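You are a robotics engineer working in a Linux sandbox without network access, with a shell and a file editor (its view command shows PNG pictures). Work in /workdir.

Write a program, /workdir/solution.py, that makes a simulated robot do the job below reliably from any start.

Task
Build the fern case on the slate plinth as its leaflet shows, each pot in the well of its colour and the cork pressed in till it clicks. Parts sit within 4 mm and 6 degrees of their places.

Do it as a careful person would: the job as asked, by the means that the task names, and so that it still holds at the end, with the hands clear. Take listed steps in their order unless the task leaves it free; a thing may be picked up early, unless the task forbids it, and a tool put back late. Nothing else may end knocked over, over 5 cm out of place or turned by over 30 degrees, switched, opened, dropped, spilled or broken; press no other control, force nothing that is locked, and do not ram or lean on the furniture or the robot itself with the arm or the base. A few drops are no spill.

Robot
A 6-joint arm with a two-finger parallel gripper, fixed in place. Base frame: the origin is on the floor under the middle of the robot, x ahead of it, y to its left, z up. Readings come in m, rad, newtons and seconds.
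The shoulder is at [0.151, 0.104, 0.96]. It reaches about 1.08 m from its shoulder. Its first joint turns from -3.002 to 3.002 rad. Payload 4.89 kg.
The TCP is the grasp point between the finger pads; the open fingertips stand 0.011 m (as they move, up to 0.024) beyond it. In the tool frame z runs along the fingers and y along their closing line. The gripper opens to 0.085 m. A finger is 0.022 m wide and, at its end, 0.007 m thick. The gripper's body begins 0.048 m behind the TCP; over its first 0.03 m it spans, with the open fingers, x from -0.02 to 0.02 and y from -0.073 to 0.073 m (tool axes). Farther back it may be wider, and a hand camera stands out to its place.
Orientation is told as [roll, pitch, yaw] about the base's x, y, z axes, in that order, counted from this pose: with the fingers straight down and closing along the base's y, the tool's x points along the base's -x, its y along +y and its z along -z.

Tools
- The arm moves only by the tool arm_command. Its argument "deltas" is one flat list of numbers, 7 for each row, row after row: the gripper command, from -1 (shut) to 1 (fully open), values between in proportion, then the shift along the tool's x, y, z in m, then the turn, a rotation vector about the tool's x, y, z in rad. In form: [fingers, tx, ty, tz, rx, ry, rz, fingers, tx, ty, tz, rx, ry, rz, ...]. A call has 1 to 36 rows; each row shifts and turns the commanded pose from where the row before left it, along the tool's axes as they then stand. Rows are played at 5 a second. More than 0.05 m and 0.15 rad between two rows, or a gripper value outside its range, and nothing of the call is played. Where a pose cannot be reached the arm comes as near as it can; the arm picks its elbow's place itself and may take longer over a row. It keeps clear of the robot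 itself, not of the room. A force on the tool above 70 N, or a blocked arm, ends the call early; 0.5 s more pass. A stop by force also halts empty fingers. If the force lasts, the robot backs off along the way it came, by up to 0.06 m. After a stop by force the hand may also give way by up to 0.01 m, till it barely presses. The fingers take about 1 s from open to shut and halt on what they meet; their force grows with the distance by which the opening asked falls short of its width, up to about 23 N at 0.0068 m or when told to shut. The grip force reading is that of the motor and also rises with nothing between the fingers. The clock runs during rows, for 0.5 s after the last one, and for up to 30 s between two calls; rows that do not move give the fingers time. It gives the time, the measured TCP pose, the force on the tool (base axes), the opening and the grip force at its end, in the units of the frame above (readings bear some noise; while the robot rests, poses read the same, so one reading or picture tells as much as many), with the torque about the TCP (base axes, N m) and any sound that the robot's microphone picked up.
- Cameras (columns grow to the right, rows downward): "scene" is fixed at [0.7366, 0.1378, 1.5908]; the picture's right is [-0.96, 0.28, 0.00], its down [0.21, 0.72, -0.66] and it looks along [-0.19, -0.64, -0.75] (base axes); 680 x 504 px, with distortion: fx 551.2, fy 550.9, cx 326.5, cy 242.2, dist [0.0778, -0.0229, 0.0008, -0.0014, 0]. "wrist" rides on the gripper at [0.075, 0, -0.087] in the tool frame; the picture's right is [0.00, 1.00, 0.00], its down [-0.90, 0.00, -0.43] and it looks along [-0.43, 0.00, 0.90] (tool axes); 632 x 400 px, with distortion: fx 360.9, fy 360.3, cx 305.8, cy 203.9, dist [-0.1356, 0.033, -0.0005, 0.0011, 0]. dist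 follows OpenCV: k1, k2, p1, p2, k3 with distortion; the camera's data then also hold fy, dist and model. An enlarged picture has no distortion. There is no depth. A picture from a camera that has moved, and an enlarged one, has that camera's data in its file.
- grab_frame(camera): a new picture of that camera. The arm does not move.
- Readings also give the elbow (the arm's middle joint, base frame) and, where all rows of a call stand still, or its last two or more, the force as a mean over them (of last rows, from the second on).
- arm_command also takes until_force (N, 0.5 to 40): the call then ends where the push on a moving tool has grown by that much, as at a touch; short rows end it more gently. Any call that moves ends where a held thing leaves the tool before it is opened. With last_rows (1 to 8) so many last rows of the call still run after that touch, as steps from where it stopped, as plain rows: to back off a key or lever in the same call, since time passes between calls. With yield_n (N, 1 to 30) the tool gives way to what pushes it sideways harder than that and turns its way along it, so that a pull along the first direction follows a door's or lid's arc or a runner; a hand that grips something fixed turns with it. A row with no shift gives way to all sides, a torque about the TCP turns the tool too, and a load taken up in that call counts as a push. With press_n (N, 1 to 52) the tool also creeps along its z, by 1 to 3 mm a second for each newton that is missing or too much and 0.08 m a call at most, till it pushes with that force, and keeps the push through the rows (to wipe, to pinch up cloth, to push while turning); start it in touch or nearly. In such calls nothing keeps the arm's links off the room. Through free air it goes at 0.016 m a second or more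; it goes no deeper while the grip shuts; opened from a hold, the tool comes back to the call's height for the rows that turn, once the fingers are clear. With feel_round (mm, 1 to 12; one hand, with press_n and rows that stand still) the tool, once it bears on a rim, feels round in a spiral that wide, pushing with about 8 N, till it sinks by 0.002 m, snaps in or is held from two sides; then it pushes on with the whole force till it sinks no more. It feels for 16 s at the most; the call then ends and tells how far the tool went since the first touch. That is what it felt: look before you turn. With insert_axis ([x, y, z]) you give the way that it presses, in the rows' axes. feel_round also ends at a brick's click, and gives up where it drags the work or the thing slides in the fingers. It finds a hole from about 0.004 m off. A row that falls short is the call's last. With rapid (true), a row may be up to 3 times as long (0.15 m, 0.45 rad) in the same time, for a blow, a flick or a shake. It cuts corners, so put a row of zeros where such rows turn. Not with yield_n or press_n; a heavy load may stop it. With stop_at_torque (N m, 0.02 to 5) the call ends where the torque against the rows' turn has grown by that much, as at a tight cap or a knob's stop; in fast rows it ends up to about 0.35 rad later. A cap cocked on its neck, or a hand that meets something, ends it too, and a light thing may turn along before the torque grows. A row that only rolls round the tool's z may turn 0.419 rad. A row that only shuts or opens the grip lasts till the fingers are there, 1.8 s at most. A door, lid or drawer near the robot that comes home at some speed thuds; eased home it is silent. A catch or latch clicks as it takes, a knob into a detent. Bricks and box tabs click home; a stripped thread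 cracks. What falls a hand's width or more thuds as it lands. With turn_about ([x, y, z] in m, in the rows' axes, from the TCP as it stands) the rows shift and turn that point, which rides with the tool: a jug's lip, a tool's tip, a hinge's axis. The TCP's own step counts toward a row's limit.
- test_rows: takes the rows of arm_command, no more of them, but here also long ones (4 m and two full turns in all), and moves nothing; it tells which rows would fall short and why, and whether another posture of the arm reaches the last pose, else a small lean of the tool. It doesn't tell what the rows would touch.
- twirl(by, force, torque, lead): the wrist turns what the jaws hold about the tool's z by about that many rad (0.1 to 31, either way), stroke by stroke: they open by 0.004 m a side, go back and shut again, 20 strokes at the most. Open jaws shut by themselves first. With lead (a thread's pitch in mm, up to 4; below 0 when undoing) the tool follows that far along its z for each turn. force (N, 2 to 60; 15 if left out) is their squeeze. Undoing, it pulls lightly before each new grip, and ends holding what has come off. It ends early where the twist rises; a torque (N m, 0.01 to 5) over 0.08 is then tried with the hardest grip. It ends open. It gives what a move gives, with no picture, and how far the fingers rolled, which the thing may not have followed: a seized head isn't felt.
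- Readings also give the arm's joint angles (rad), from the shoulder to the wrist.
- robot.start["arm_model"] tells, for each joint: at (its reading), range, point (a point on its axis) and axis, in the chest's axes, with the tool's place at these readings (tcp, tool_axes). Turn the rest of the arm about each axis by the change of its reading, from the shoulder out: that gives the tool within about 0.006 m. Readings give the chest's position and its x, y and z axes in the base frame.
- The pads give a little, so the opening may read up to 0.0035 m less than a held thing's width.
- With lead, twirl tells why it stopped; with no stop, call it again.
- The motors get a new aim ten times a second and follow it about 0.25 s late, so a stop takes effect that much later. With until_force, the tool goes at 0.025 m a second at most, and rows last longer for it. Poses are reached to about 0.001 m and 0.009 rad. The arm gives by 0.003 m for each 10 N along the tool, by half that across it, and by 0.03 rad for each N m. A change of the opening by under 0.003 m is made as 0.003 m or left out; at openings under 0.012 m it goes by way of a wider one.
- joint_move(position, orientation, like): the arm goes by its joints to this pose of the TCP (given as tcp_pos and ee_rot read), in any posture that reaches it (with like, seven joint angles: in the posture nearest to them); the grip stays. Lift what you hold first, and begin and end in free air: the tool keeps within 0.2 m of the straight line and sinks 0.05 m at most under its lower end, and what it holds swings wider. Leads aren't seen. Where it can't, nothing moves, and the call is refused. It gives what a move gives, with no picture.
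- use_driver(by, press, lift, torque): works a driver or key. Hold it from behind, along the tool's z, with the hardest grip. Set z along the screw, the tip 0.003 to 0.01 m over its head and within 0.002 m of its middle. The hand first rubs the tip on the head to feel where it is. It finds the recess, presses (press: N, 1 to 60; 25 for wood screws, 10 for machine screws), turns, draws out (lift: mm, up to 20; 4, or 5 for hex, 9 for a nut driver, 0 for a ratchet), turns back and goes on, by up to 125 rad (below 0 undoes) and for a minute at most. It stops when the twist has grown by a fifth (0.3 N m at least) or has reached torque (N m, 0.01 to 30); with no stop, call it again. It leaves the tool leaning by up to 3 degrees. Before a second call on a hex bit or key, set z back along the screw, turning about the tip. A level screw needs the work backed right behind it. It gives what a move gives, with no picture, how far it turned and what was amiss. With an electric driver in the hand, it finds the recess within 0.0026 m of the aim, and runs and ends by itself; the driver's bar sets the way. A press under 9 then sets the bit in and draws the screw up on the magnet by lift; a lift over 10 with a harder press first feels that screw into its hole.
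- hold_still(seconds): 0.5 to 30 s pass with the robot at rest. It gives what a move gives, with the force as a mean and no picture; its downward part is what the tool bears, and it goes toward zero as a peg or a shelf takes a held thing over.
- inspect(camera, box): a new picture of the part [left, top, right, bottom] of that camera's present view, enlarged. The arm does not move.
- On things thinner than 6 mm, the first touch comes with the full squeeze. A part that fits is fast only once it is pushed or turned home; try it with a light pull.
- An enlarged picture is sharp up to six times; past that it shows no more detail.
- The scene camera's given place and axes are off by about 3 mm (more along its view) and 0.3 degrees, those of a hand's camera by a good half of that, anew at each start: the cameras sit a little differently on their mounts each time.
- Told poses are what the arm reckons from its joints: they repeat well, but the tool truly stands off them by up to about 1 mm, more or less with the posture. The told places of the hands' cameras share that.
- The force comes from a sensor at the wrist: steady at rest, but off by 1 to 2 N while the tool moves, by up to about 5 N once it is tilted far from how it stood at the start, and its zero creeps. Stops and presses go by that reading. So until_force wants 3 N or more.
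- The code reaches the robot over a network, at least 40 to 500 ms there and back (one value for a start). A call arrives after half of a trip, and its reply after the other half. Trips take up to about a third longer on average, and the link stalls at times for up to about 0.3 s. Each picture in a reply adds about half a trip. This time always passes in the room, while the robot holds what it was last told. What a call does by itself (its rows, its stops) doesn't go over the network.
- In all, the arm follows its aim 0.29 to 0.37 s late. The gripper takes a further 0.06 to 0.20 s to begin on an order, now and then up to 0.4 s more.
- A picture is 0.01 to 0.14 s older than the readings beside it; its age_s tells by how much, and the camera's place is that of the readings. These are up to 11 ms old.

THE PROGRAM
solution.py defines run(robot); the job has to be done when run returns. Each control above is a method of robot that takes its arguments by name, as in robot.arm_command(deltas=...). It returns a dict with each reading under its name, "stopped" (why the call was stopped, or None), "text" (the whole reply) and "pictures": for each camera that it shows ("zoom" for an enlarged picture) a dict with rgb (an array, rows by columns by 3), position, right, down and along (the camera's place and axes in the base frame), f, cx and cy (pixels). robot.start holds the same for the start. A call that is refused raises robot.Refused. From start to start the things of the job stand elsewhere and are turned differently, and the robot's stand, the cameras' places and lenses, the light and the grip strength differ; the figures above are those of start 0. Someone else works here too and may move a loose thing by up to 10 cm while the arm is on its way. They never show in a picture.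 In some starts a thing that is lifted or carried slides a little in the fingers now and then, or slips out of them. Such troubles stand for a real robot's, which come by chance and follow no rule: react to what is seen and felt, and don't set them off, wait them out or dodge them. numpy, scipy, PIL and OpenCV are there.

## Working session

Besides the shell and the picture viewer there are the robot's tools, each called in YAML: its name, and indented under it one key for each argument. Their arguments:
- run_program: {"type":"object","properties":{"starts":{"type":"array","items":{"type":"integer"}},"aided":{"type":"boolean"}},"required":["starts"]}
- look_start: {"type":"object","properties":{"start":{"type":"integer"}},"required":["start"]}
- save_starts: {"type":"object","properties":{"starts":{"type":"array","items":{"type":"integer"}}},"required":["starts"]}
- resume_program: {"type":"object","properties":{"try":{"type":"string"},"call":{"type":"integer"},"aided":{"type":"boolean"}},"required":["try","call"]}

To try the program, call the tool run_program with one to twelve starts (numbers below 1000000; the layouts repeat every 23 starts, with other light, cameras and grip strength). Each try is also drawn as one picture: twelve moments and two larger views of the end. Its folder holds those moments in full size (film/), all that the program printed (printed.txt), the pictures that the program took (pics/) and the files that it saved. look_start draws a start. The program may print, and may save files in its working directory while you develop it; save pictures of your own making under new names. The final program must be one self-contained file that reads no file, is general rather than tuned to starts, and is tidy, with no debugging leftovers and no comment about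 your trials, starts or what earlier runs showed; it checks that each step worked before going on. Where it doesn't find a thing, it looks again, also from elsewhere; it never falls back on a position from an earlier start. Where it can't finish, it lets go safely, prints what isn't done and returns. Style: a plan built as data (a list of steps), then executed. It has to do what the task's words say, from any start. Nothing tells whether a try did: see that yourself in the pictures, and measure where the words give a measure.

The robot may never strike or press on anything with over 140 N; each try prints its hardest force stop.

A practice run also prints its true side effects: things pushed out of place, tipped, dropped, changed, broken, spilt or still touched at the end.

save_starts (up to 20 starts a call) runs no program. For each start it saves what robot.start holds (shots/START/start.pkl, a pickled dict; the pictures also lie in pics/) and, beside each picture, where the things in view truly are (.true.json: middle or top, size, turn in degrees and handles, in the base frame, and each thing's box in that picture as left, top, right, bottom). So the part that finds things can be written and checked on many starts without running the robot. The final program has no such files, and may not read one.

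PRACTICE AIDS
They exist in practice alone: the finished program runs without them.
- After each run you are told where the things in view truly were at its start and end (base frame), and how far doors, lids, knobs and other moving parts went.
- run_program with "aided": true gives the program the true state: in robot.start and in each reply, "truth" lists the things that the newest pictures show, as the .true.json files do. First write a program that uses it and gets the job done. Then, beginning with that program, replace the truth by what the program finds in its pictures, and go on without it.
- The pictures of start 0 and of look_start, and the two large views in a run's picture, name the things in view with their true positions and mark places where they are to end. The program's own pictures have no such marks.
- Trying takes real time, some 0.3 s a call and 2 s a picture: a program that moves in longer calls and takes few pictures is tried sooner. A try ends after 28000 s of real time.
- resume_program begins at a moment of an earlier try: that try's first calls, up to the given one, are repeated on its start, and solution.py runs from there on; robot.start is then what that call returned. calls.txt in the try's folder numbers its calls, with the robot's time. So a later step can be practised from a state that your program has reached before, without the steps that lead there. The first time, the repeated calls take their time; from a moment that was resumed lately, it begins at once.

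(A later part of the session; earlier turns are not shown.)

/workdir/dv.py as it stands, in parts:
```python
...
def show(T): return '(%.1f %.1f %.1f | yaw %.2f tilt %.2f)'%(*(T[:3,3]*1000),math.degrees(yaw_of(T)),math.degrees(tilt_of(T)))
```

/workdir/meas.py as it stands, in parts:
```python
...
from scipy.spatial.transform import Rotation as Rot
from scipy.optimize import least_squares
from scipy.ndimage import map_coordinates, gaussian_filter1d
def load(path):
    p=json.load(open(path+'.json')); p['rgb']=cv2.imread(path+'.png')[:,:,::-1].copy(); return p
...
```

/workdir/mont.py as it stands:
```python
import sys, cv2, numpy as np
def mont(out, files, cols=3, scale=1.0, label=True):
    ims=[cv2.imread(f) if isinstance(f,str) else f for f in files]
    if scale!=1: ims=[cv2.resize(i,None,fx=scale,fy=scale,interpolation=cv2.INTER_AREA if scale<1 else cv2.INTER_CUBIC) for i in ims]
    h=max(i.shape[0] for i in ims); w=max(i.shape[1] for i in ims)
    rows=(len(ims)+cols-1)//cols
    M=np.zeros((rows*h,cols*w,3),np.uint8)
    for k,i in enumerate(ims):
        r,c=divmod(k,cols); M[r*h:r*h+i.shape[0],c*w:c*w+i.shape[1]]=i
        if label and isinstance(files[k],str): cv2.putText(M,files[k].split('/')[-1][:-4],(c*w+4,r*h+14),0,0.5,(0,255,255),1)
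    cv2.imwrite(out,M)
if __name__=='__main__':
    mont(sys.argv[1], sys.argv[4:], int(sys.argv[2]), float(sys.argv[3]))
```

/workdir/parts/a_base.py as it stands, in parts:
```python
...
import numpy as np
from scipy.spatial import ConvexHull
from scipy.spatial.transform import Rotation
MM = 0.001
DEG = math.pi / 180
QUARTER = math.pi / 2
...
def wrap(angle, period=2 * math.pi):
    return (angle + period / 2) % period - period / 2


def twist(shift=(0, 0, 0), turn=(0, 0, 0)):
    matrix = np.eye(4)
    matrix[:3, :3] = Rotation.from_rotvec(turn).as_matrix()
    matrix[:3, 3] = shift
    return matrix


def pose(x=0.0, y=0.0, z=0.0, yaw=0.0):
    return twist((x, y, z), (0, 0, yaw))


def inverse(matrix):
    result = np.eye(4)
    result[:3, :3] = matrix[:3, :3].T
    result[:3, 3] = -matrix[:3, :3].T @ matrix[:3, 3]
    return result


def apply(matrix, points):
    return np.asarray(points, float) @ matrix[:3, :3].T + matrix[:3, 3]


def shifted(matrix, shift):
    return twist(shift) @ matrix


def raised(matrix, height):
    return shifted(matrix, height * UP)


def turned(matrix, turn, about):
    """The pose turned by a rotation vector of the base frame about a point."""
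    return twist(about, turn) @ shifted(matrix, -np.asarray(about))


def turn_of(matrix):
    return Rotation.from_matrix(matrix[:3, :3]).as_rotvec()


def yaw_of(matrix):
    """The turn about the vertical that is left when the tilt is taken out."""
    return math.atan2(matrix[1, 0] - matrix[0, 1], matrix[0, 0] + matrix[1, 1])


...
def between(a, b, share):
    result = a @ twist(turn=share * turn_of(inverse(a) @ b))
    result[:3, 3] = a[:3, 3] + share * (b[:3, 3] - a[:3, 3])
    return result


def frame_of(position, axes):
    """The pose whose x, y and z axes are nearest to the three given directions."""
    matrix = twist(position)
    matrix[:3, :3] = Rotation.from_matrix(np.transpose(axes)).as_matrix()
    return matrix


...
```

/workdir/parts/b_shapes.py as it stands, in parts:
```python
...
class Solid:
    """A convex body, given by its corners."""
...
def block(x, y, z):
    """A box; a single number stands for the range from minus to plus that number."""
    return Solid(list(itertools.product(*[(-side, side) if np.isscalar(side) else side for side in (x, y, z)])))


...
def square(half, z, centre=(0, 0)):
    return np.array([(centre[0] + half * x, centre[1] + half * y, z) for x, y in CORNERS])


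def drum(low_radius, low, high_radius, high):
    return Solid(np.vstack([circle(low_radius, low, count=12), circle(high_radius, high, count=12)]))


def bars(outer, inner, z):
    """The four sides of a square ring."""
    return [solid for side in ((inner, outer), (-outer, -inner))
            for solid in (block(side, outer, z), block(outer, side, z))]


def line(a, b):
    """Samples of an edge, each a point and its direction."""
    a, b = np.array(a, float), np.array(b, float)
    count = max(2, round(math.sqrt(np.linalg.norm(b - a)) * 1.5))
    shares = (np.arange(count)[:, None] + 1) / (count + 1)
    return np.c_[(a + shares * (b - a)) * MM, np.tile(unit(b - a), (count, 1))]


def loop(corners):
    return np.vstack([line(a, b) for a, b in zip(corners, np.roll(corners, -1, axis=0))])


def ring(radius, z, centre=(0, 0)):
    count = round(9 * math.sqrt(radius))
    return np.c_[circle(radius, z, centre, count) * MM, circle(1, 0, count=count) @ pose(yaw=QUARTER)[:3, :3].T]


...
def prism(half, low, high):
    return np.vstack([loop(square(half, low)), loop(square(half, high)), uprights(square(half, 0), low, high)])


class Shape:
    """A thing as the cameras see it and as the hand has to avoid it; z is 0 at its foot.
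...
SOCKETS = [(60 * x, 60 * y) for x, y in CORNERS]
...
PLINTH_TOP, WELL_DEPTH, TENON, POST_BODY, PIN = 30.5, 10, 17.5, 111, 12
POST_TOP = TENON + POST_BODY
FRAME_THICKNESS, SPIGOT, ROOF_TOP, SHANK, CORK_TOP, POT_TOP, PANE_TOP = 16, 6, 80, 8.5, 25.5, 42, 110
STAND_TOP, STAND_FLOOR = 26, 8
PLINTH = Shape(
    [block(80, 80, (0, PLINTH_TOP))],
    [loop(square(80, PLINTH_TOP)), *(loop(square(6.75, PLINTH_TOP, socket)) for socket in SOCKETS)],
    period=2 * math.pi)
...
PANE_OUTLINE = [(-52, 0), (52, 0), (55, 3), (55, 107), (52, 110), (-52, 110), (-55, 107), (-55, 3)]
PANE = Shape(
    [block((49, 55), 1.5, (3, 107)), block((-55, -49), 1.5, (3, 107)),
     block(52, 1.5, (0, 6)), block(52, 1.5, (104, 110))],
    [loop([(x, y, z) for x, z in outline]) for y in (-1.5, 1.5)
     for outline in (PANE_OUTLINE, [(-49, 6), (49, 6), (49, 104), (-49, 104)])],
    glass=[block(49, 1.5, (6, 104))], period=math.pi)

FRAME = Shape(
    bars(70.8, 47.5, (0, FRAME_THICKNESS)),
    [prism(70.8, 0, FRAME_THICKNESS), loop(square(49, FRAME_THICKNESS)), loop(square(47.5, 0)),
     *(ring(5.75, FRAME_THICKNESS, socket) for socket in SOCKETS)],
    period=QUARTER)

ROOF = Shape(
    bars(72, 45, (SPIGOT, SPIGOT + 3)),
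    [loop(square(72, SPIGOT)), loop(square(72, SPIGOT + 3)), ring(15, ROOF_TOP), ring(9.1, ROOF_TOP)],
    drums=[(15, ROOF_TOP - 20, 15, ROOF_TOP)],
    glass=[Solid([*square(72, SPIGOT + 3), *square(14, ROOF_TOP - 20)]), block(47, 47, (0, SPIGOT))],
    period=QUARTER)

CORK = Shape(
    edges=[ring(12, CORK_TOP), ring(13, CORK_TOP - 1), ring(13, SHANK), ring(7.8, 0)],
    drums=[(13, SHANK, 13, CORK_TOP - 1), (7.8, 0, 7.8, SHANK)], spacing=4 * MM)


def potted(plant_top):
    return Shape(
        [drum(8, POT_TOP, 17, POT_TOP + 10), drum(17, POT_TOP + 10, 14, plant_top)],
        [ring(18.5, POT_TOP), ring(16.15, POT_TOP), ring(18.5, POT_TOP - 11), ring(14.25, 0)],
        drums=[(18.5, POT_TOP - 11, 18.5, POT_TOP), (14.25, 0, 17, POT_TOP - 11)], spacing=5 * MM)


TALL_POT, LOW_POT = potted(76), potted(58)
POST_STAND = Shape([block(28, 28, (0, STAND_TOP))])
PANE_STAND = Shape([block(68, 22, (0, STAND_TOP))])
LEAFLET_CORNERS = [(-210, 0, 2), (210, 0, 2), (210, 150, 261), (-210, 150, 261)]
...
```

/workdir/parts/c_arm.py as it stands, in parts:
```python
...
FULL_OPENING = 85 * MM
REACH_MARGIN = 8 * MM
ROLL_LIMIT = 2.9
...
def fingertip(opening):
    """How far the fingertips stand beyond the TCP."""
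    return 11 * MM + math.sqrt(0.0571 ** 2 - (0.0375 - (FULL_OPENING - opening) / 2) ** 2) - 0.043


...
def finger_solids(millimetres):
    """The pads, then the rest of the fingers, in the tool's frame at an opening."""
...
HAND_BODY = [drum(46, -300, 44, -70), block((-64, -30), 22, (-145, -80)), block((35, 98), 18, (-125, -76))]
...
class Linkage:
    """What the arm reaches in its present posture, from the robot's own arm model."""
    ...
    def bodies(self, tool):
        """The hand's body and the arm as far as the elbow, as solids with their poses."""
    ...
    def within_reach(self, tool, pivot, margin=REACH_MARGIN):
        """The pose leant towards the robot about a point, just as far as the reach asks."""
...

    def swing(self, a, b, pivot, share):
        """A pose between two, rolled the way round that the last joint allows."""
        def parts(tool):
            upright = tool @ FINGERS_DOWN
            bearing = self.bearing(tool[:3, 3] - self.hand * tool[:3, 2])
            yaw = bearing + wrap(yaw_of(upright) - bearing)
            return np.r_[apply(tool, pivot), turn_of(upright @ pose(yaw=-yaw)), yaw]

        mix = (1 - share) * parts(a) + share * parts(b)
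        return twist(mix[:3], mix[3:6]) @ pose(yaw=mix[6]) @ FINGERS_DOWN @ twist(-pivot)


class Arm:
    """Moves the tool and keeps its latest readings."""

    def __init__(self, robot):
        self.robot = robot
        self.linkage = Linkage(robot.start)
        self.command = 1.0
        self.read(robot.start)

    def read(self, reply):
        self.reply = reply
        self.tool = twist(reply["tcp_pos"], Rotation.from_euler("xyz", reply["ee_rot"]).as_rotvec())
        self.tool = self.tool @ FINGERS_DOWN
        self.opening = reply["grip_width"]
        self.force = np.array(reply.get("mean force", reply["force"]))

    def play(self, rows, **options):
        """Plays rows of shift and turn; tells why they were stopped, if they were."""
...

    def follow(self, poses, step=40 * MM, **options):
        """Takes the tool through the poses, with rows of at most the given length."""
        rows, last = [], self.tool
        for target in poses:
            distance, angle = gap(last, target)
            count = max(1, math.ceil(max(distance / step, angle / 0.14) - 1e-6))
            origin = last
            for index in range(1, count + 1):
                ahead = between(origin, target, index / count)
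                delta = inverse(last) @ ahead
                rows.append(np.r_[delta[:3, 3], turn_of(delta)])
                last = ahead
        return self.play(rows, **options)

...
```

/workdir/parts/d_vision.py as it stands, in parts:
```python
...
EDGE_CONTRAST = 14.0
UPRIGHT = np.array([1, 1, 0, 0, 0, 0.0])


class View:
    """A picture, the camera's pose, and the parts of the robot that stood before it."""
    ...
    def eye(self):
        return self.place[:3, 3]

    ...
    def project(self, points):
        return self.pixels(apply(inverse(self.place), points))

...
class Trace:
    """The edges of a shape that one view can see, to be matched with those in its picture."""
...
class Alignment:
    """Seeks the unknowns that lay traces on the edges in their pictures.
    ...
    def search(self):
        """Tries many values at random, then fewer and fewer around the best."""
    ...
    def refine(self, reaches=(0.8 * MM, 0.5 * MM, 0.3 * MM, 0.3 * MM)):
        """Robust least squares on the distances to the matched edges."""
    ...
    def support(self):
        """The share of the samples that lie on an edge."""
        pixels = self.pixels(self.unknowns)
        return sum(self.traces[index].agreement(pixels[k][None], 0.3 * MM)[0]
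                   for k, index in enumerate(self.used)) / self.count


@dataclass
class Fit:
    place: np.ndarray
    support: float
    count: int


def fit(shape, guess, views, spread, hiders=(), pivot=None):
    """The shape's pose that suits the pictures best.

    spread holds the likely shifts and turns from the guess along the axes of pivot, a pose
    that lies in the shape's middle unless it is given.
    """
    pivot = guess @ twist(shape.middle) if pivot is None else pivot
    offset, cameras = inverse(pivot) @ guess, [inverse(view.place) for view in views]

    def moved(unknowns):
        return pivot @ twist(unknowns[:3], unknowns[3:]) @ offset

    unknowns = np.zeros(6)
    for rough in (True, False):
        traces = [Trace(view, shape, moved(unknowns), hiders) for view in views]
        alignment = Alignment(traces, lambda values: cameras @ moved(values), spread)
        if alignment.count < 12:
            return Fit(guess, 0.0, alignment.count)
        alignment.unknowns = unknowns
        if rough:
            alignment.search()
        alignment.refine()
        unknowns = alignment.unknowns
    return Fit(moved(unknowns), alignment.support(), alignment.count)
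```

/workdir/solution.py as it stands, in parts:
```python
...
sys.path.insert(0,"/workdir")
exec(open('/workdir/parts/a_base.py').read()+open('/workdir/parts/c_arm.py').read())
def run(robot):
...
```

View /workdir/tmp/m5.png

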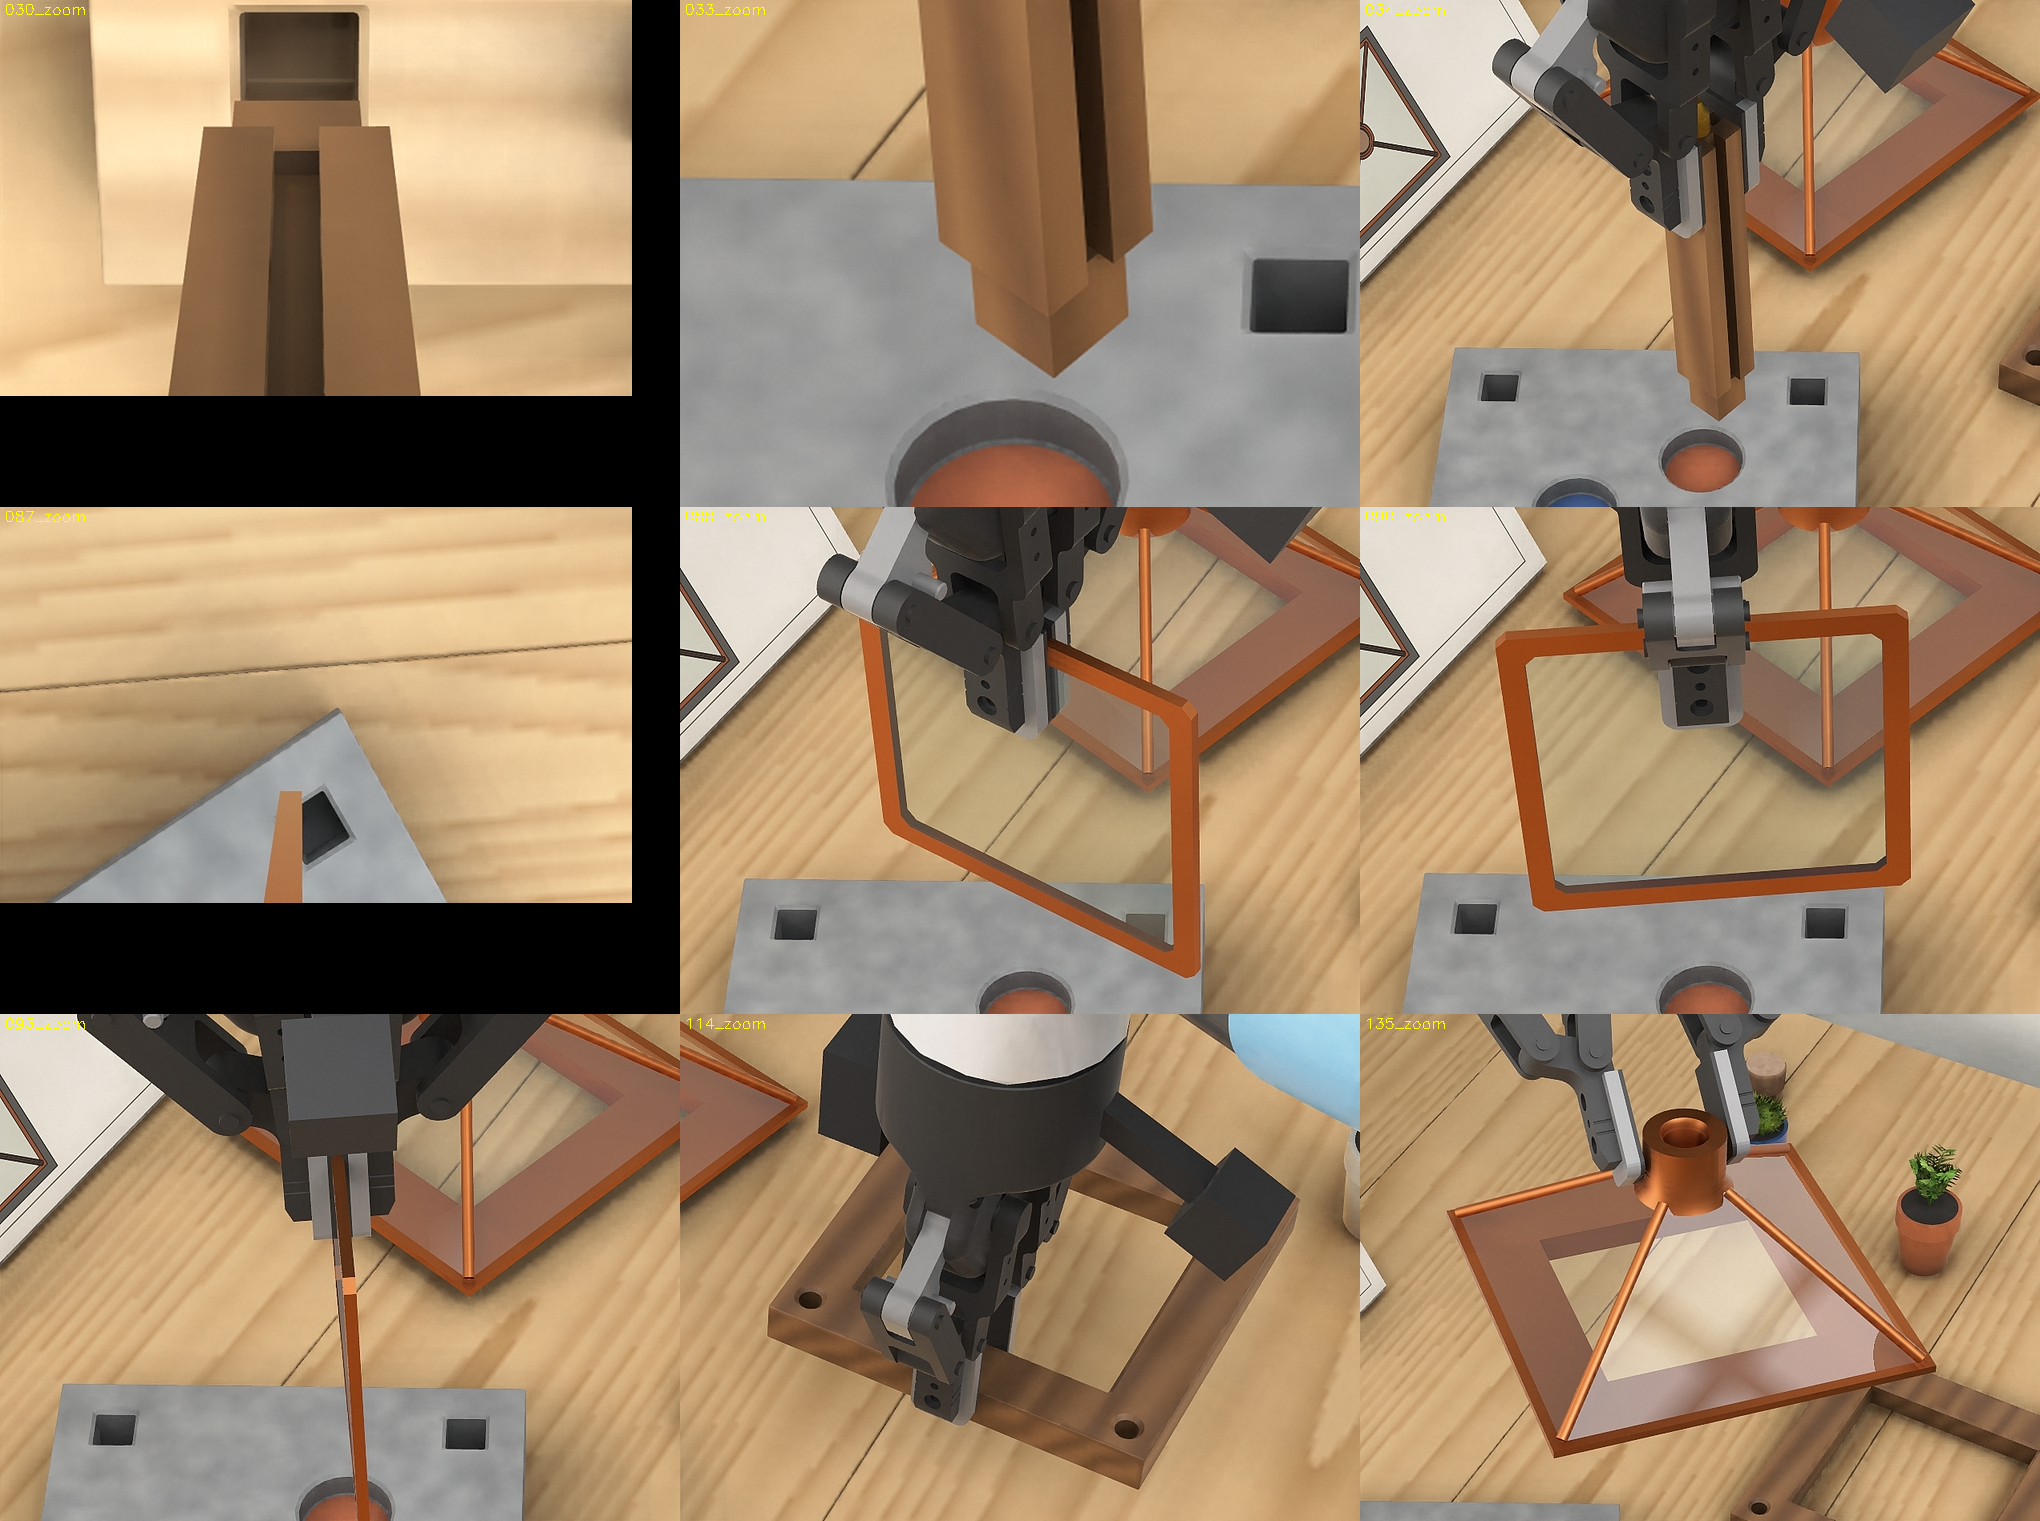

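```bash
cd /workdir; python3 - <<'E'
import json
for n in ('029_wrist','030_zoom','000_scene','033_zoom'):
    p=json.load(open(f'runs/005_start0/pics/{n}.json')); print(n,{k:p[k] for k in ('position','along','right','f','cx','cy')})
s=open('parts/b_shapes.py').read()
s=s.replace("FRAME_THICKNESS, SPIGOT, ROOF_TOP, SHANK, CORK_TOP, POT_TOP, PANE_TOP = 16, 6, 80, 8.5, 25.5, 42, 110","FRAME_THICKNESS, SPIGOT, ROOF_TOP, SHANK, CORK_TOP, POT_TOP, PANE_TOP = 16, 6, 80, 10, 25.7, 42.1, 110")
a=s.index('PANE = Shape('); b=s.index('TALL_POT, LOW_POT')
s=s[:a]+'''PANE = Shape(
    [block((48, 55), 1.5, (3, 107)), block((-55, -48), 1.5, (3, 107)),
     block(52, 1.5, (0, 7)), block(52, 1.5, (103, 110))],
    [*(loop([(x, y, z) for x, z in outline]) for y in (-1.5, 1.5)
       for outline in (PANE_OUTLINE, [(-48, 7), (48, 7), (48, 103), (-48, 103)])),
     *(line((x, -1.5, z), (x, 1.5, z)) for x, z in PANE_OUTLINE)],
    glass=[block(48, 1.5, (7, 103))], period=math.pi)

FRAME = Shape(
    bars(71, 47.8, (0, FRAME_THICKNESS)),
    [prism(71, 0, FRAME_THICKNESS), loop(square(47.8, FRAME_THICKNESS - 1.2)), loop(square(47.8, 1.2)),
     *(ring(4.05, FRAME_THICKNESS - 1.2, socket) for socket in SOCKETS)],
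    period=QUARTER)

ROOF = Shape(
    bars(72.5, 43.2, (SPIGOT, SPIGOT + 4)),
    [loop(square(72.5, SPIGOT)), loop(square(72.5, SPIGOT + 4)), loop(square(43.2, SPIGOT + 4)),
     ring(15, ROOF_TOP), ring(9, ROOF_TOP)],
    drums=[(15, ROOF_TOP - 20, 15, ROOF_TOP)],
    glass=[Solid([*square(72, SPIGOT + 4), *square(11, ROOF_TOP - 22)]), block(47, 47, (0, SPIGOT))],
    period=QUARTER)

CORK = Shape(
    edges=[ring(12, CORK_TOP), ring(13, CORK_TOP - 1.2), ring(12.6, SHANK), ring(6.8, 0)],
    drums=[(12.7, SHANK, 13, CORK_TOP - 1.2), (7.6, 1, 7.8, SHANK)], spacing=4 * MM)


def potted(plant_top):
    return Shape(
        [drum(8, POT_TOP, 17, POT_TOP + 10), drum(17, POT_TOP + 10, 14, plant_top)],
        [ring(18.5, POT_TOP), ring(16.2, POT_TOP + 0.3), ring(18.5, POT_TOP - 11), ring(13.9, 1.2)],
        drums=[(18.5, POT_TOP - 11, 18.5, POT_TOP), (13.9, 1.2, 16.9, POT_TOP - 11)], spacing=5 * MM)


'''+s[b:]
s=s.replace('''    [block(80, 80, (0, PLINTH_TOP))],
    [loop(square(80, PLINTH_TOP)), *(loop(square(6.75, PLINTH_TOP, socket)) for socket in SOCKETS)],''','''    [block(80, 80, (0, PLINTH_TOP - 1))],
    [loop(square(80, PLINTH_TOP)), *(loop(square(6.75, PLINTH_TOP - 0.9, socket)) for socket in SOCKETS)],''')
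s=s.replace("bars(71, 47.8, (0, FRAME_THICKNESS)),","bars(71, 47.8, (1.2, FRAME_THICKNESS - 1.2)),")
open('parts/b_shapes.py','w').write(s)

s=open('parts/d_vision.py').read()
a=s.index('@dataclass\nclass Fit')
s=s[:a]+'''@dataclass
class Fit:
    motion: np.ndarray
    support: float
    count: int


def fit(items, views, spread, pivot, hiders=()):
    """The motion of a rigid group of shapes, each with its pose, that suits the pictures best.

    spread holds the likely shifts and turns along the axes of the pose pivot.
    """
    pairs = [(view, shape, place) for view in views for shape, place in items]
    before = np.array([inverse(view.place) @ pivot for view, _, _ in pairs])
    after = np.array([inverse(pivot) @ place for _, _, place in pairs])
    unknowns, motion = np.zeros(6), np.eye(4)
    for rough in (True, False):
        traces = []
        for view, shape, place in pairs:
            others = bodies_of((other, motion @ there) for other, there in items if there is not place)
            traces.append(Trace(view, shape, motion @ place, [*hiders, *others]))
        alignment = Alignment(traces, lambda values: before @ twist(values[:3], values[3:]) @ after, spread)
        if alignment.count < 12:
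            return Fit(np.eye(4), 0.0, alignment.count)
        alignment.unknowns = unknowns
        if rough:
            alignment.search()
        alignment.refine()
        motion = pivot @ twist(unknowns[:3], unknowns[3:]) @ inverse(pivot)
    return Fit(motion, alignment.support(), alignment.count)


def bodies_of(items):
    return [(solid, place) for shape, place in items for solid in shape.solids]


def place_of(picture):
    return frame_of(picture["position"], [picture["right"], picture["down"], picture["along"]])


class Cameras:
    """Takes pictures, and keeps what has been learnt about the cameras' true poses."""

    def __init__(self, arm):
        self.arm, self.lenses = arm, arm.robot.start["pictures"]
        tool = frame_of(arm.tool[:3, 3], arm.robot.start["arm_model"]["tool_axes"])
        self.mount = self.told_mount = inverse(tool) @ place_of(self.lenses["wrist"])
        self.scene = place_of(self.lenses["scene"])

    def view(self, camera, picture):
        tool = self.arm.tool
        fingers = [(solid, tool) for solid in finger_solids(round(self.arm.opening / MM))]
        if camera == "wrist":
            return View(picture, tool @ self.mount, fingers)
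        return View(picture, self.scene, fingers + self.arm.linkage.bodies(tool))

    def box(self, camera, points):
        """The part of a camera's picture around some points, or None if they lie outside it."""
        lens = self.view(camera, self.lenses[camera])
        pixels = lens.project(points)
        low, high = np.maximum(pixels.min(axis=0) - 10, 0), np.minimum(pixels.max(axis=0) + 10, lens.size)
        if np.any(high - low < 15):
            return None
        half = lens.size / 2 * max(((high - low) / lens.size).max(), 0.2)
        middle = np.clip((low + high) / 2, half, lens.size - half)
        return [int(value) for value in (*(middle - half), *(middle + half))]

    def look(self, camera, points=None):
        """A new view, enlarged around the points if some are given."""
        box = None if points is None else self.box(camera, points)
        if box is None:
            picture = self.arm.robot.grab_frame(camera=camera)["pictures"][camera]
        else:
            picture = self.arm.robot.inspect(camera=camera, box=box)["pictures"]["zoom"]
        if camera == "wrist":
            self.arm.tool = place_of(picture) @ inverse(self.told_mount)
        return self.view(camera, picture)

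    def calibrate_wrist(self, views, plinth, hiders=()):
        """Corrects the wrist camera's mount from views of the plinth; gives the plinth's pose."""
        tools = [view.place @ inverse(self.mount) for view in views]
        for view in views[:1], views:
            plinth = fit([(PLINTH, plinth)], view, (3 * MM, 3 * MM, 2 * MM, 0, 0, 0.03), plinth, hiders).motion @ plinth
        guesses = [fit([(PLINTH, plinth)], [view], (2 * MM,) * 3 + (0.004,) * 3, plinth, hiders).motion @ plinth
                   for view in views]

        def placings(values):
            mount = self.mount @ twist(values[:3], values[3:6])
            return [inverse(tool @ mount) @ plinth @ pose(*values[6:]) for tool in tools]

        def mismatch(values):
            marks = square(80, PLINTH_TOP) * MM
            return np.r_[values[:6] / MOUNT_SPREAD * 0.15, np.ravel([
                view.pixels(apply(local, marks)) - view.project(apply(guess, marks))
                for view, guess, local in zip(views, guesses, placings(values))])]

        values = least_squares(mismatch, np.zeros(10), x_scale=MM, loss="soft_l1", f_scale=0.5).x
        plinth, self.mount = plinth @ pose(*values[6:]), self.mount @ twist(values[:3], values[3:6])
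        return plinth


'''
s=s.replace("UPRIGHT = np.array([1, 1, 0, 0, 0, 0.0])\n","MOUNT_SPREAD = np.array([1.7 * MM] * 3 + [0.18 * DEG] * 3)\n")
open('parts/d_vision.py','w').write(s)
s=open('parts/a_base.py').read()
s=s.replace("from scipy.spatial import ConvexHull","from scipy.optimize import least_squares\nfrom scipy.spatial import ConvexHull")
open('parts/a_base.py','w').write(s)
E
cat > tmp/t3.py <<'E'
exec(open('/workdir/dv.py').read())
class R: pass
for s in range(12):
    d=pickle.load(open(f'runs/007_start{s}/survey.pkl','rb'))
    r=R(); r.start=d['start']; arm=Arm(r); cams=Cameras(arm)
    t=[t for t in d['truth'] if t['name']=='slate plinth'][0]; P0=pose(*t['centre'][:2],.74,t['yaw']*DEG)
    vs=[]
    for tag,p,tool,op in d['data']:
        if tag=='cal': arm.tool=place_of(p)@inverse(cams.told_mount); vs.append(cams.view('wrist',p))
    tools=[v.place@inverse(cams.mount) for v in vs]
    t0=time.time(); P=cams.calibrate_wrist(vs,P0@pose(.002,-.002,0,.02)); dt=time.time()-t0
    c=inverse(cams.told_mount)@cams.mount
    res=[]
    for v,tool in zip(vs,tools):
        v.place=tool@cams.mount; f=fit([(PLINTH,P)],[v],(MM,MM,MM,0,0,.005),P); e=inverse(P)@f.motion@P; res.append('%.1f,%.1f,%.1f/%.2f'%(*(e[:3,3]*1e3),f.support))
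    print(s,show(inverse(P0)@P),'mount',(cams.mount[:3,3]*1e3).round(1),'corr',(c[:3,3]*1e3).round(1),np.degrees(turn_of(c)).round(2),*res,'%.1fs'%dt)
E
python3 tmp/t3.py
```

```text
029_wrist {'position': [0.5385, -0.2094, 1.0069], 'along': [0.2284, -0.3672, -0.9016], 'right': [0.8487, 0.5288, -0.0003], 'f': 360.9, 'cx': 305.8, 'cy': 203.9}
030_zoom {'position': [0.5385, -0.2094, 1.0069], 'along': [0.2284, -0.3672, -0.9016], 'right': [0.8487, 0.5288, -0.0003], 'f': 2077.7, 'cx': 318.1, 'cy': 371.4}
000_scene {'position': [0.7366, 0.1378, 1.5908], 'along': [-0.1894, -0.6373, -0.747], 'right': [-0.9586, 0.2849, 0.0], 'f': 551.2, 'cx': 326.5, 'cy': 242.2}
033_zoom {'position': [0.7366, 0.1378, 1.5908], 'along': [-0.1894, -0.6373, -0.747], 'right': [-0.9586, 0.2849, 0.0], 'f': 7662.9, 'cx': 812.1, 'cy': 102.9}
0 (-0.4 -1.2 -0.0 | yaw -0.45 tilt 0.00) mount [ 74.3   1.2 -87.9] corr [ 1.5 -0.3 -0.9] [0.01 0.09 0.02] -0.0,-0.0,-0.2/0.94 0.1,0.0,0.1/0.94 0.0,0.0,0.2/0.95 0.0,-0.0,-0.2/0.95 -0.1,0.0,-0.0/0.94 0.4s
1 (-0.1 0.8 -0.0 | yaw 0.07 tilt 0.00) mount [ 77.7  -1.1 -88.8] corr [-0.6 -0.4 -1.7] [ 0.1   0.09 -0.23] 0.1,-0.0,-0.1/0.95 -0.0,0.0,-0.1/0.95 -0.1,-0.0,-0.0/0.95 0.1,-0.0,0.0/0.95 -0.2,0.1,0.0/0.93 0.4s
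2 (-0.1 -1.3 0.2 | yaw -0.34 tilt 0.00) mount [ 73.9   2.8 -84.2] corr [ 3.3 -1.   2.9] [ 0.16  0.06 -0.05] -0.1,-0.1,0.0/0.95 0.2,0.0,-0.3/0.95 -0.0,0.2,0.0/0.95 0.0,-0.1,0.1/0.94 -0.0,-0.1,-0.0/0.91 0.4s
3 (0.7 -0.6 0.2 | yaw 0.06 tilt 0.00) mount [ 75.4   0.6 -87.7] corr [-0.3  0.2 -0.8] [-0.07 -0.08  0.13] -0.1,-0.0,0.2/0.95 0.1,0.1,-0.2/0.95 -0.1,0.1,0.1/0.95 -0.0,-0.0,-0.1/0.95 -0.1,-0.1,-0.1/0.93 0.4s
4 (1.6 0.5 -0.6 | yaw -0.14 tilt 0.00) mount [ 73.6  -2.6 -87.8] corr [-1.7  0.5 -0.5] [ 0.09  0.06 -0.  ] -0.1,0.0,-0.1/0.94 -0.1,0.0,0.0/0.94 0.0,0.1,0.1/0.93 0.1,0.0,-0.2/0.92 0.1,-0.1,0.2/0.93 0.4s
5 (0.1 -1.0 -0.2 | yaw -0.20 tilt 0.00) mount [ 74.2   0.9 -88.1] corr [-0.3  0.8 -0.4] [ 0.04  0.03 -0.11] -0.1,-0.1,0.1/0.94 -0.0,-0.0,-0.1/0.93 -0.1,0.1,0.2/0.93 0.2,0.0,-0.0/0.94 -0.0,0.2,-0.2/0.91 0.4s
6 (0.2 1.3 -0.2 | yaw 0.26 tilt 0.00) mount [ 75.8  -1.  -85.1] corr [-0.4 -1.1  2.1] [ 0.04  0.18 -0.21] -0.1,-0.0,-0.1/0.91 -0.0,-0.1,0.1/0.94 0.0,0.0,0.2/0.92 -0.0,-0.1,-0.1/0.93 0.2,0.1,0.0/0.92 0.4s
7 (0.7 -0.4 0.5 | yaw 0.54 tilt 0.00) mount [ 71.3  -1.3 -85.9] corr [-1.1  1.7  2.7] [ 0.02  0.14 -0.14] -0.0,0.1,0.1/0.95 -0.1,-0.0,0.1/0.94 0.2,-0.1,0.0/0.95 0.0,0.0,-0.0/0.94 -0.2,-0.1,-0.1/0.93 0.4s
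8 (0.1 -1.6 -0.1 | yaw -0.24 tilt 0.00) mount [ 73.4  -1.3 -88. ] corr [-1.3  0.5 -0.2] [ 0.06  0.11 -0.05] 0.0,0.1,0.3/0.94 -0.1,0.1,0.1/0.93 0.0,-0.1,-0.0/0.92 0.0,-0.1,-0.2/0.90 -0.2,0.1,-0.3/0.92 0.4s
9 (-0.9 -2.1 -0.3 | yaw 0.33 tilt 0.00) mount [ 75.3   2.6 -88.3] corr [ 1.4  1.  -0.9] [ 0.06  0.07 -0.05] 0.0,-0.1,0.0/0.94 0.1,-0.0,-0.3/0.94 -0.1,0.0,0.1/0.95 -0.1,0.1,0.2/0.93 0.1,0.4,-0.3/0.92 0.4s
10 (0.4 1.0 -0.1 | yaw -0.45 tilt 0.00) mount [ 76.2  -0.8 -88.2] corr [-0.  -0.4 -1.3] [ 0.11 -0.1   0.09] -0.1,-0.1,0.0/0.94 0.1,-0.0,-0.2/0.92 -0.1,0.1,0.3/0.90 0.1,0.0,0.0/0.92 -0.2,0.2,-0.3/0.91 0.4s
11 (0.3 1.1 -0.4 | yaw 0.22 tilt 0.00) mount [ 74.3   1.3 -86.1] corr [0.4 1.1 1.8] [ 0.1  -0.09  0.11] -0.0,-0.1,0.3/0.94 -0.1,0.1,0.1/0.93 -0.3,0.0,-0.4/0.92 0.1,-0.0,0.2/0.94 0.1,0.0,-0.0/0.91 0.4s
```

```bash
cd /workdir; python3 - <<'E'
s=open('parts/c_arm.py').read()
a=s.index('    def swing('); b=s.index('class Arm:')
s=s[:a]+'''    def swing(self, a, b, carried, shares):
        """Poses between two that keep a carried frame as level as it is at their ends.

        They roll the way round that the last joint allows.
        """
        def parts(tool):
            frame = tool @ carried
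            heading = self.bearing(tool[:3, 3] - self.hand * tool[:3, 2]) - self.roll(tool)
            yaw = yaw_of(frame)
            facing = yaw + yaw_of(inverse(carried) @ FINGERS_DOWN)
            yaw += heading + wrap(facing - heading) - facing
            return np.r_[frame[:3, 3], turn_of(frame @ pose(yaw=-yaw)), yaw]

        mixes = [(1 - share) * parts(a) + share * parts(b) for share in shares]
        return [twist(mix[:3], mix[3:6]) @ pose(yaw=mix[6]) @ inverse(carried) for mix in mixes]


'''+s[b:]
a=s.index('    def follow(')
s=s[:a]+'''    def follow(self, poses, step=40 * MM, pause=1, **options):
        """Takes the tool through the poses in rows of a given length, then pauses for some rows."""
        rows, last = [], self.tool
        for target in poses:
            distance, angle = gap(last, target)
            count = max(1, math.ceil(max(distance / step, angle / 0.14) - 0.01))
            origin = last
            for index in range(1, count + 1):
                ahead = between(origin, target, index / count)
                delta = inverse(last) @ ahead
                rows.append(np.r_[delta[:3, 3], turn_of(delta)])
                last = ahead
        return self.play(rows + [np.zeros(6)] * pause, **options)

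    def settle(self, target):
        """Goes to a nearby pose with a run-up that takes the joints' play up the same way each time."""
        bearing = self.linkage.bearing(target[:3, 3])
        run_up = shifted(target, apply(pose(yaw=bearing), (-2 * MM, 3 * MM, 8 * MM)))
        run_up = turned(run_up, (0, 0, -0.015), run_up[:3, 3])
        return self.follow([run_up, run_up, between(run_up, target, 0.5), target])

    def fingers(self, opening):
        self.command = float(np.clip(2 * opening / FULL_OPENING - 1, -1, 1))
        self.play([np.zeros(6)])


'''
open('parts/c_arm.py','w').write(s)
E
cat > parts/f_plan.py <<'E'
# ------------------------------------------------------------------- parts and the plan

@dataclass(eq=False)
class Kind:
    """A sort of part and the way to handle it; measures are millimetres."""
    name: str
    shape: Shape
    width: float                 # between the pads
    floor: float                 # the lowest height on the part that the pads may reach
    bite: float                  # from the fingertips to the middle of the hold
    turns: int                   # how many evenly spaced ways the fingers can close on it
    entry: float                 # how far it travels inside its seat
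    tolerance: tuple             # how well it has to be lined up along its x and y
    offsets: tuple = (0,)        # of the hold from the part's axis, along the closing line
    stand: Shape = None          # the piece of a holder or rack that it waits in


FERN = Kind("fern pot", TALL_POT, 37, 27, 9, 24, WELL_DEPTH, (0.7, 0.7))
NERVE_PLANT = Kind("nerve plant pot", TALL_POT, 37, 27, 9, 24, WELL_DEPTH, (0.7, 0.7))
MOSS = Kind("moss pot", LOW_POT, 37, 27, 9, 24, WELL_DEPTH, (0.7, 0.7))
CORNER_POST = Kind("corner post", POST, 18, POST_TOP - 30, 15, 4, TENON, (0.45, 0.45), stand=POST_STAND)
CLEAR_PANE = Kind("pane", PANE, 3, PANE_TOP - 32, 16, 2, POST_BODY, (0.8, 0.3), stand=PANE_STAND)
OAK_FRAME = Kind("oak frame", FRAME, 23.2, 2.5, 7, 4, PIN, (0.7, 0.7), offsets=(-59.4, 59.4))
GLAZED_ROOF = Kind("roof", ROOF, 30, ROOF_TOP - 16.5, 8, 24, SPIGOT, (0.7, 0.7))
VENT_CORK = Kind("cork", CORK, 26, SHANK + 2.5, 7, 24, SHANK, (0.45, 0.45))


@dataclass(eq=False)
class Step:
    """One part to put in its seat, a pose in the plinth's frame; its front faces -y."""
    label: str
    kind: Kind
    seat: np.ndarray
    clicks: bool = False


def seat(x, y, z, quarters=0):
    return pose(x * MM, y * MM, (PLINTH_TOP + z) * MM, quarters * QUARTER)


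def make_plan(wells):
    """The leaflet's steps in their order; wells gives each pot's well."""
    eaves = POST_BODY + FRAME_THICKNESS - SPIGOT
    return [
        Step("fern pot", FERN, seat(*wells[FERN], -WELL_DEPTH)),
        Step("nerve plant pot", NERVE_PLANT, seat(*wells[NERVE_PLANT], -WELL_DEPTH)),
        Step("moss pot", MOSS, seat(*wells[MOSS], -WELL_DEPTH)),
        Step("front left post", CORNER_POST, seat(-60, -60, -TENON, 0)),
        Step("front right post", CORNER_POST, seat(60, -60, -TENON, 1)),
        Step("back right post", CORNER_POST, seat(60, 60, -TENON, 2)),
        Step("back left post", CORNER_POST, seat(-60, 60, -TENON, 3)),
        Step("back pane", CLEAR_PANE, seat(0, 60, 0, 0)),
        Step("left pane", CLEAR_PANE, seat(-60, 0, 0, 1)),
        Step("front pane", CLEAR_PANE, seat(0, -60, 0, 0)),
        Step("right pane", CLEAR_PANE, seat(60, 0, 0, 1)),
        Step("oak frame", OAK_FRAME, seat(0, 0, POST_BODY)),
        Step("roof", GLAZED_ROOF, seat(0, 0, eaves)),
        Step("cork", VENT_CORK, seat(0, 0, eaves + ROOF_TOP - SHANK), clicks=True),
    ]


# ------------------------------------------------------------- the room and the grips in it

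FINGER_GAP = 6 * MM
LEAST_CLEARANCE, AMPLE_CLEARANCE = 1.5 * MM, 12 * MM
LEANS = [lean * DEG for lean in sorted(range(-45, 46, 5), key=abs)]


@dataclass(eq=False)
class Thing:
    shape: Shape
    place: np.ndarray
    kind: Kind = None
    step: Step = None

    @property
    def cloud(self):
        return apply(self.place, self.shape.cloud)

    @property
    def middle(self):
        return apply(self.place, self.shape.middle)


class Room:
    """What is known to stand on the table, and the walls behind its edges."""

    def __init__(self, table):
        self.table = table
        self.things, self.walls = [], []
        self.plinth = None

    def waiting(self, kind=None):
        return [thing for thing in self.things if thing.kind and not thing.step and kind in (None, thing.kind)]

    def case(self):
        return [self.plinth, *(thing for thing in self.things if thing.step)]

    def others(self, *left_out):
        return [thing for thing in self.things if thing not in left_out]

    def hiders(self, *left_out):
        return bodies_of((thing.shape, thing.place) for thing in self.others(*left_out))

    def highest(self, *left_out):
        return max(thing.cloud[:, 2].max() for thing in self.others(*left_out) if thing.shape is not LEAFLET)

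    def clearance(self, bodies, cloud):
        """How near some solids come to a cloud of points, the table and the walls."""
        least = AMPLE_CLEARANCE
        for solid, place in bodies:
            corners = apply(place, solid.corners)
            near = np.all((cloud > corners.min(axis=0) - least) & (cloud < corners.max(axis=0) + least), axis=1)
            least = min(least, corners[:, 2].min() - self.table,
                        *(offset - (corners @ normal).max() for normal, offset in self.walls),
                        solid.distance(apply(inverse(place), cloud[near])).min(initial=least))
            if least < LEAST_CLEARANCE:
                break
        return least


@dataclass(frozen=True)
class Grip:
    """A way to hold a part. The hand leans about its closing line, so the pads stay upright."""
    kind: Kind
    azimuth: float
    offset: float
    lean: float

    @property
    def hold(self):
        """The upright frame in the middle of the hold, in the part's frame."""
        height = self.kind.floor + 11 * abs(math.sin(self.lean)) + self.kind.bite * math.cos(self.lean)
        return pose(yaw=self.azimuth) @ pose(0, self.offset * MM, height * MM)

    @property
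    def tool(self):
        back = self.kind.bite * MM - fingertip(self.kind.width * MM)
        return self.hold @ twist(turn=(0, self.lean, 0)) @ FINGERS_DOWN @ pose(z=back)

    @property
    def opening(self):
        return self.kind.width * MM + 2 * FINGER_GAP


@dataclass
class Move:
    """A part's way from where it stands to a goal; cost tells how awkward that is."""
    thing: Thing
    grip: Grip
    goal: np.ndarray
    cost: float


class Planner:
    """Chooses grips that the arm can reach, clear of all other things, at both ends of a move."""

    def __init__(self, room, linkage):
        self.room, self.linkage = room, linkage

    def awkwardness(self, tool, opening, rise, cloud):
        """The cost of a pose that the tool has to leave by rising; infinite where it can't be had."""
        linkage = self.linkage
        slack, roll = linkage.slack(tool), abs(linkage.roll(tool))
        if slack < REACH_MARGIN or roll > ROLL_LIMIT:
            return math.inf
        clearance = AMPLE_CLEARANCE
        for height in (0, 60 * MM, 120 * MM):
            there = raised(tool, height)
            there = linkage.within_reach(there, there[:3, 3])
            fingers = [(solid, there) for solid in finger_solids(round(opening / MM))]
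            clearance = min(clearance, self.room.clearance(fingers + linkage.bodies(there), cloud))
            if clearance < LEAST_CLEARANCE:
                return math.inf
        strain = max(0.0, 1 - (linkage.slack(raised(tool, rise)) - REACH_MARGIN) / (30 * MM))
        return 0.1 * roll ** 2 + 4 * (1 - clearance / AMPLE_CLEARANCE) ** 2 + 2 * strain ** 2

    def move(self, thing, goal, entry, scenery=None):
        """The best move of a thing to a goal or to a pose just like it; None if there is none."""
        kind, period, best = thing.kind, thing.shape.period, None
        cloud = np.vstack([other.cloud for other in scenery or self.room.others(thing)])
        azimuths = np.arange(kind.turns) * 2 * math.pi / kind.turns
        for lean, offset in itertools.product(LEANS, kind.offsets):
            base = abs(lean) / (12 * DEG)
            if best and base >= best.cost:
                break
            grips = [Grip(kind, azimuth, offset, lean) for azimuth in azimuths]
            if not self.fits_in_hand(grips[0]):
                continue
            picks = [self.awkwardness(thing.place @ grip.tool, grip.opening, 25 * MM, cloud) for grip in grips]
            if min(picks) == math.inf:
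                continue
            puts = [self.awkwardness(goal @ grip.tool, grip.opening, entry, cloud) for grip in grips]
            for (grip, pick), (like, put) in itertools.product(zip(grips, picks), zip(grips, puts)):
                turn, cost = like.azimuth - grip.azimuth, base + pick + put
                if (not period or abs(wrap(turn, period)) < 1e-6) and cost < (best.cost if best else math.inf):
                    best = Move(thing, grip, goal @ pose(yaw=turn), cost)
        return best

    @staticmethod
    def fits_in_hand(grip):
        points = apply(inverse(grip.tool), grip.kind.shape.cloud)
        return all(solid.distance(points).min() > 4 * MM for solid in HAND_BODY)


E
cat > tmp/t4.py <<'E'
exec(open('/workdir/dv.py').read())
KN={'fern pot':FERN,'nerve plant pot':NERVE_PLANT,'moss pot':MOSS,'corner post':CORNER_POST,'clear pane':CLEAR_PANE,'oak frame':OAK_FRAME,'glazed roof':GLAZED_ROOF,'vent cork':VENT_CORK}
def room_from_truth(truth):
    room=Room(.74)
    for t in truth:
        P=pose(*t['centre'][:2],t['foot_top_z'][0],t['yaw']*DEG)
        if t['name']=='slate plinth': room.plinth=Thing(PLINTH,P); room.things.append(room.plinth)
        elif t['name'] in KN:
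            k=KN[t['name']]; room.things.append(Thing(k.shape,P,k))
            if k.stand: room.things.append(Thing(k.stand,pose(*t['centre'][:2],.74,t['yaw']*DEG)))
    return room
class R: pass
if __name__=='__main__':
  for s in range(12):
    d=pickle.load(open(f'runs/007_start{s}/survey.pkl','rb'))
    room=room_from_truth(d['truth']); L=Linkage(d['start']); pl=Planner(room,L); out=[]; t0=time.time()
    for st in make_plan({FERN:WELLS[1],NERVE_PLANT:WELLS[2],MOSS:WELLS[0]}):
        ms=[m for m in (pl.move(t,room.plinth.place@st.seat,st.kind.entry*MM) for t in room.waiting(st.kind)) if m]
        if not ms: out.append(st.label+' NONE'); continue
        m=min(ms,key=lambda m:m.cost); m.thing.place=m.goal; m.thing.step=st
        out.append('%d/%.1f'%(round(m.grip.lean/DEG),m.cost)+('[%d]'%(1e3*L.slack(raised(m.goal@m.grip.tool,st.kind.entry*MM))) if st.kind in(CLEAR_PANE,) else ''))
    print(s,*out,'%.1fs'%(time.time()-t0))
E
python3 tmp/t4.py
```

```text
0 0/0.0 0/0.1 0/0.0 0/0.2 0/0.1 0/0.0 0/0.1 0/0.1[163] 0/0.1[87] 0/0.1[59] 0/0.0[132] 0/2.0 0/0.0 -10/2.1 10.1s
1 0/0.0 0/0.1 0/0.0 0/0.1 0/0.1 0/0.0 0/0.0 0/0.2[274] 0/0.1[217] 0/0.2[164] 0/0.1[217] 0/2.0 0/0.0 0/1.6 10.3s
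2 0/0.0 0/0.1 0/0.0 -5/0.7 0/0.5 0/0.0 0/0.0 -5/0.7[115] -5/0.6[74] -10/3.8[2] -5/0.8[81] 0/2.0 0/0.0 -20/3.0 9.9s
3 0/0.0 0/0.0 0/0.2 0/0.1 0/0.1 0/0.3 0/0.3 0/0.0[205] 0/0.2[157] 0/0.0[215] 0/0.2[267] 0/2.0 0/0.0 0/1.6 10.2s
4 0/0.0 0/0.0 0/0.2 0/0.3 0/0.2 0/0.2 0/0.2 0/0.0[280] 0/0.2[334] 0/0.0[278] 0/0.2[228] 0/2.0 -20/1.8 0/1.6 11.1s
5 0/0.0 -30/3.1 -5/0.5 0/0.1 0/0.4 0/0.2 0/0.1 0/0.2[99] 0/0.0[142] 0/0.2[209] 0/0.0[162] 0/2.0 0/0.0 15/2.5 11.2s
6 0/0.0 0/0.0 -5/0.6 0/0.3 0/0.2 0/0.2 0/0.1 0/0.0[93] 0/0.2[49] 0/0.0[113] 0/0.1[160] 0/2.0 0/0.0 0/1.6 10.5s
7 0/0.0 0/0.1 20/2.5 0/0.2 0/0.2 0/0.0 0/0.0 0/0.3[263] 0/0.1[232] -5/1.0[169] -25/2.5[293] 0/2.0 -25/2.2 0/1.6 14.0s
8 0/0.0 0/0.0 0/0.2 0/0.1 0/0.1 0/0.4 0/0.2 0/0.1[133] 0/0.2[61] 0/0.0[91] 0/0.2[166] 0/2.0 0/0.0 0/1.7 11.2s
9 -15/1.5 0/0.2 0/0.0 0/0.2 0/0.3 0/0.2 0/0.2 0/0.3[112] 0/0.0[155] 0/0.3[221] 0/0.0[174] 0/2.0 0/0.0 0/1.6 11.3s
10 0/0.0 0/0.1 0/0.0 0/0.2 0/0.3 0/0.2 0/0.2 0/0.2[112] 0/0.0[129] 0/0.1[207] 0/0.0[188] 0/2.0 0/0.0 0/1.6 10.9s
11 0/0.0 0/0.1 0/0.0 0/0.1 0/0.1 0/0.0 0/0.1 0/0.3[142] 0/0.0[99] 0/0.3[32] -5/0.4[93] 0/2.0 0/0.0 -5/2.0 11.1s
```

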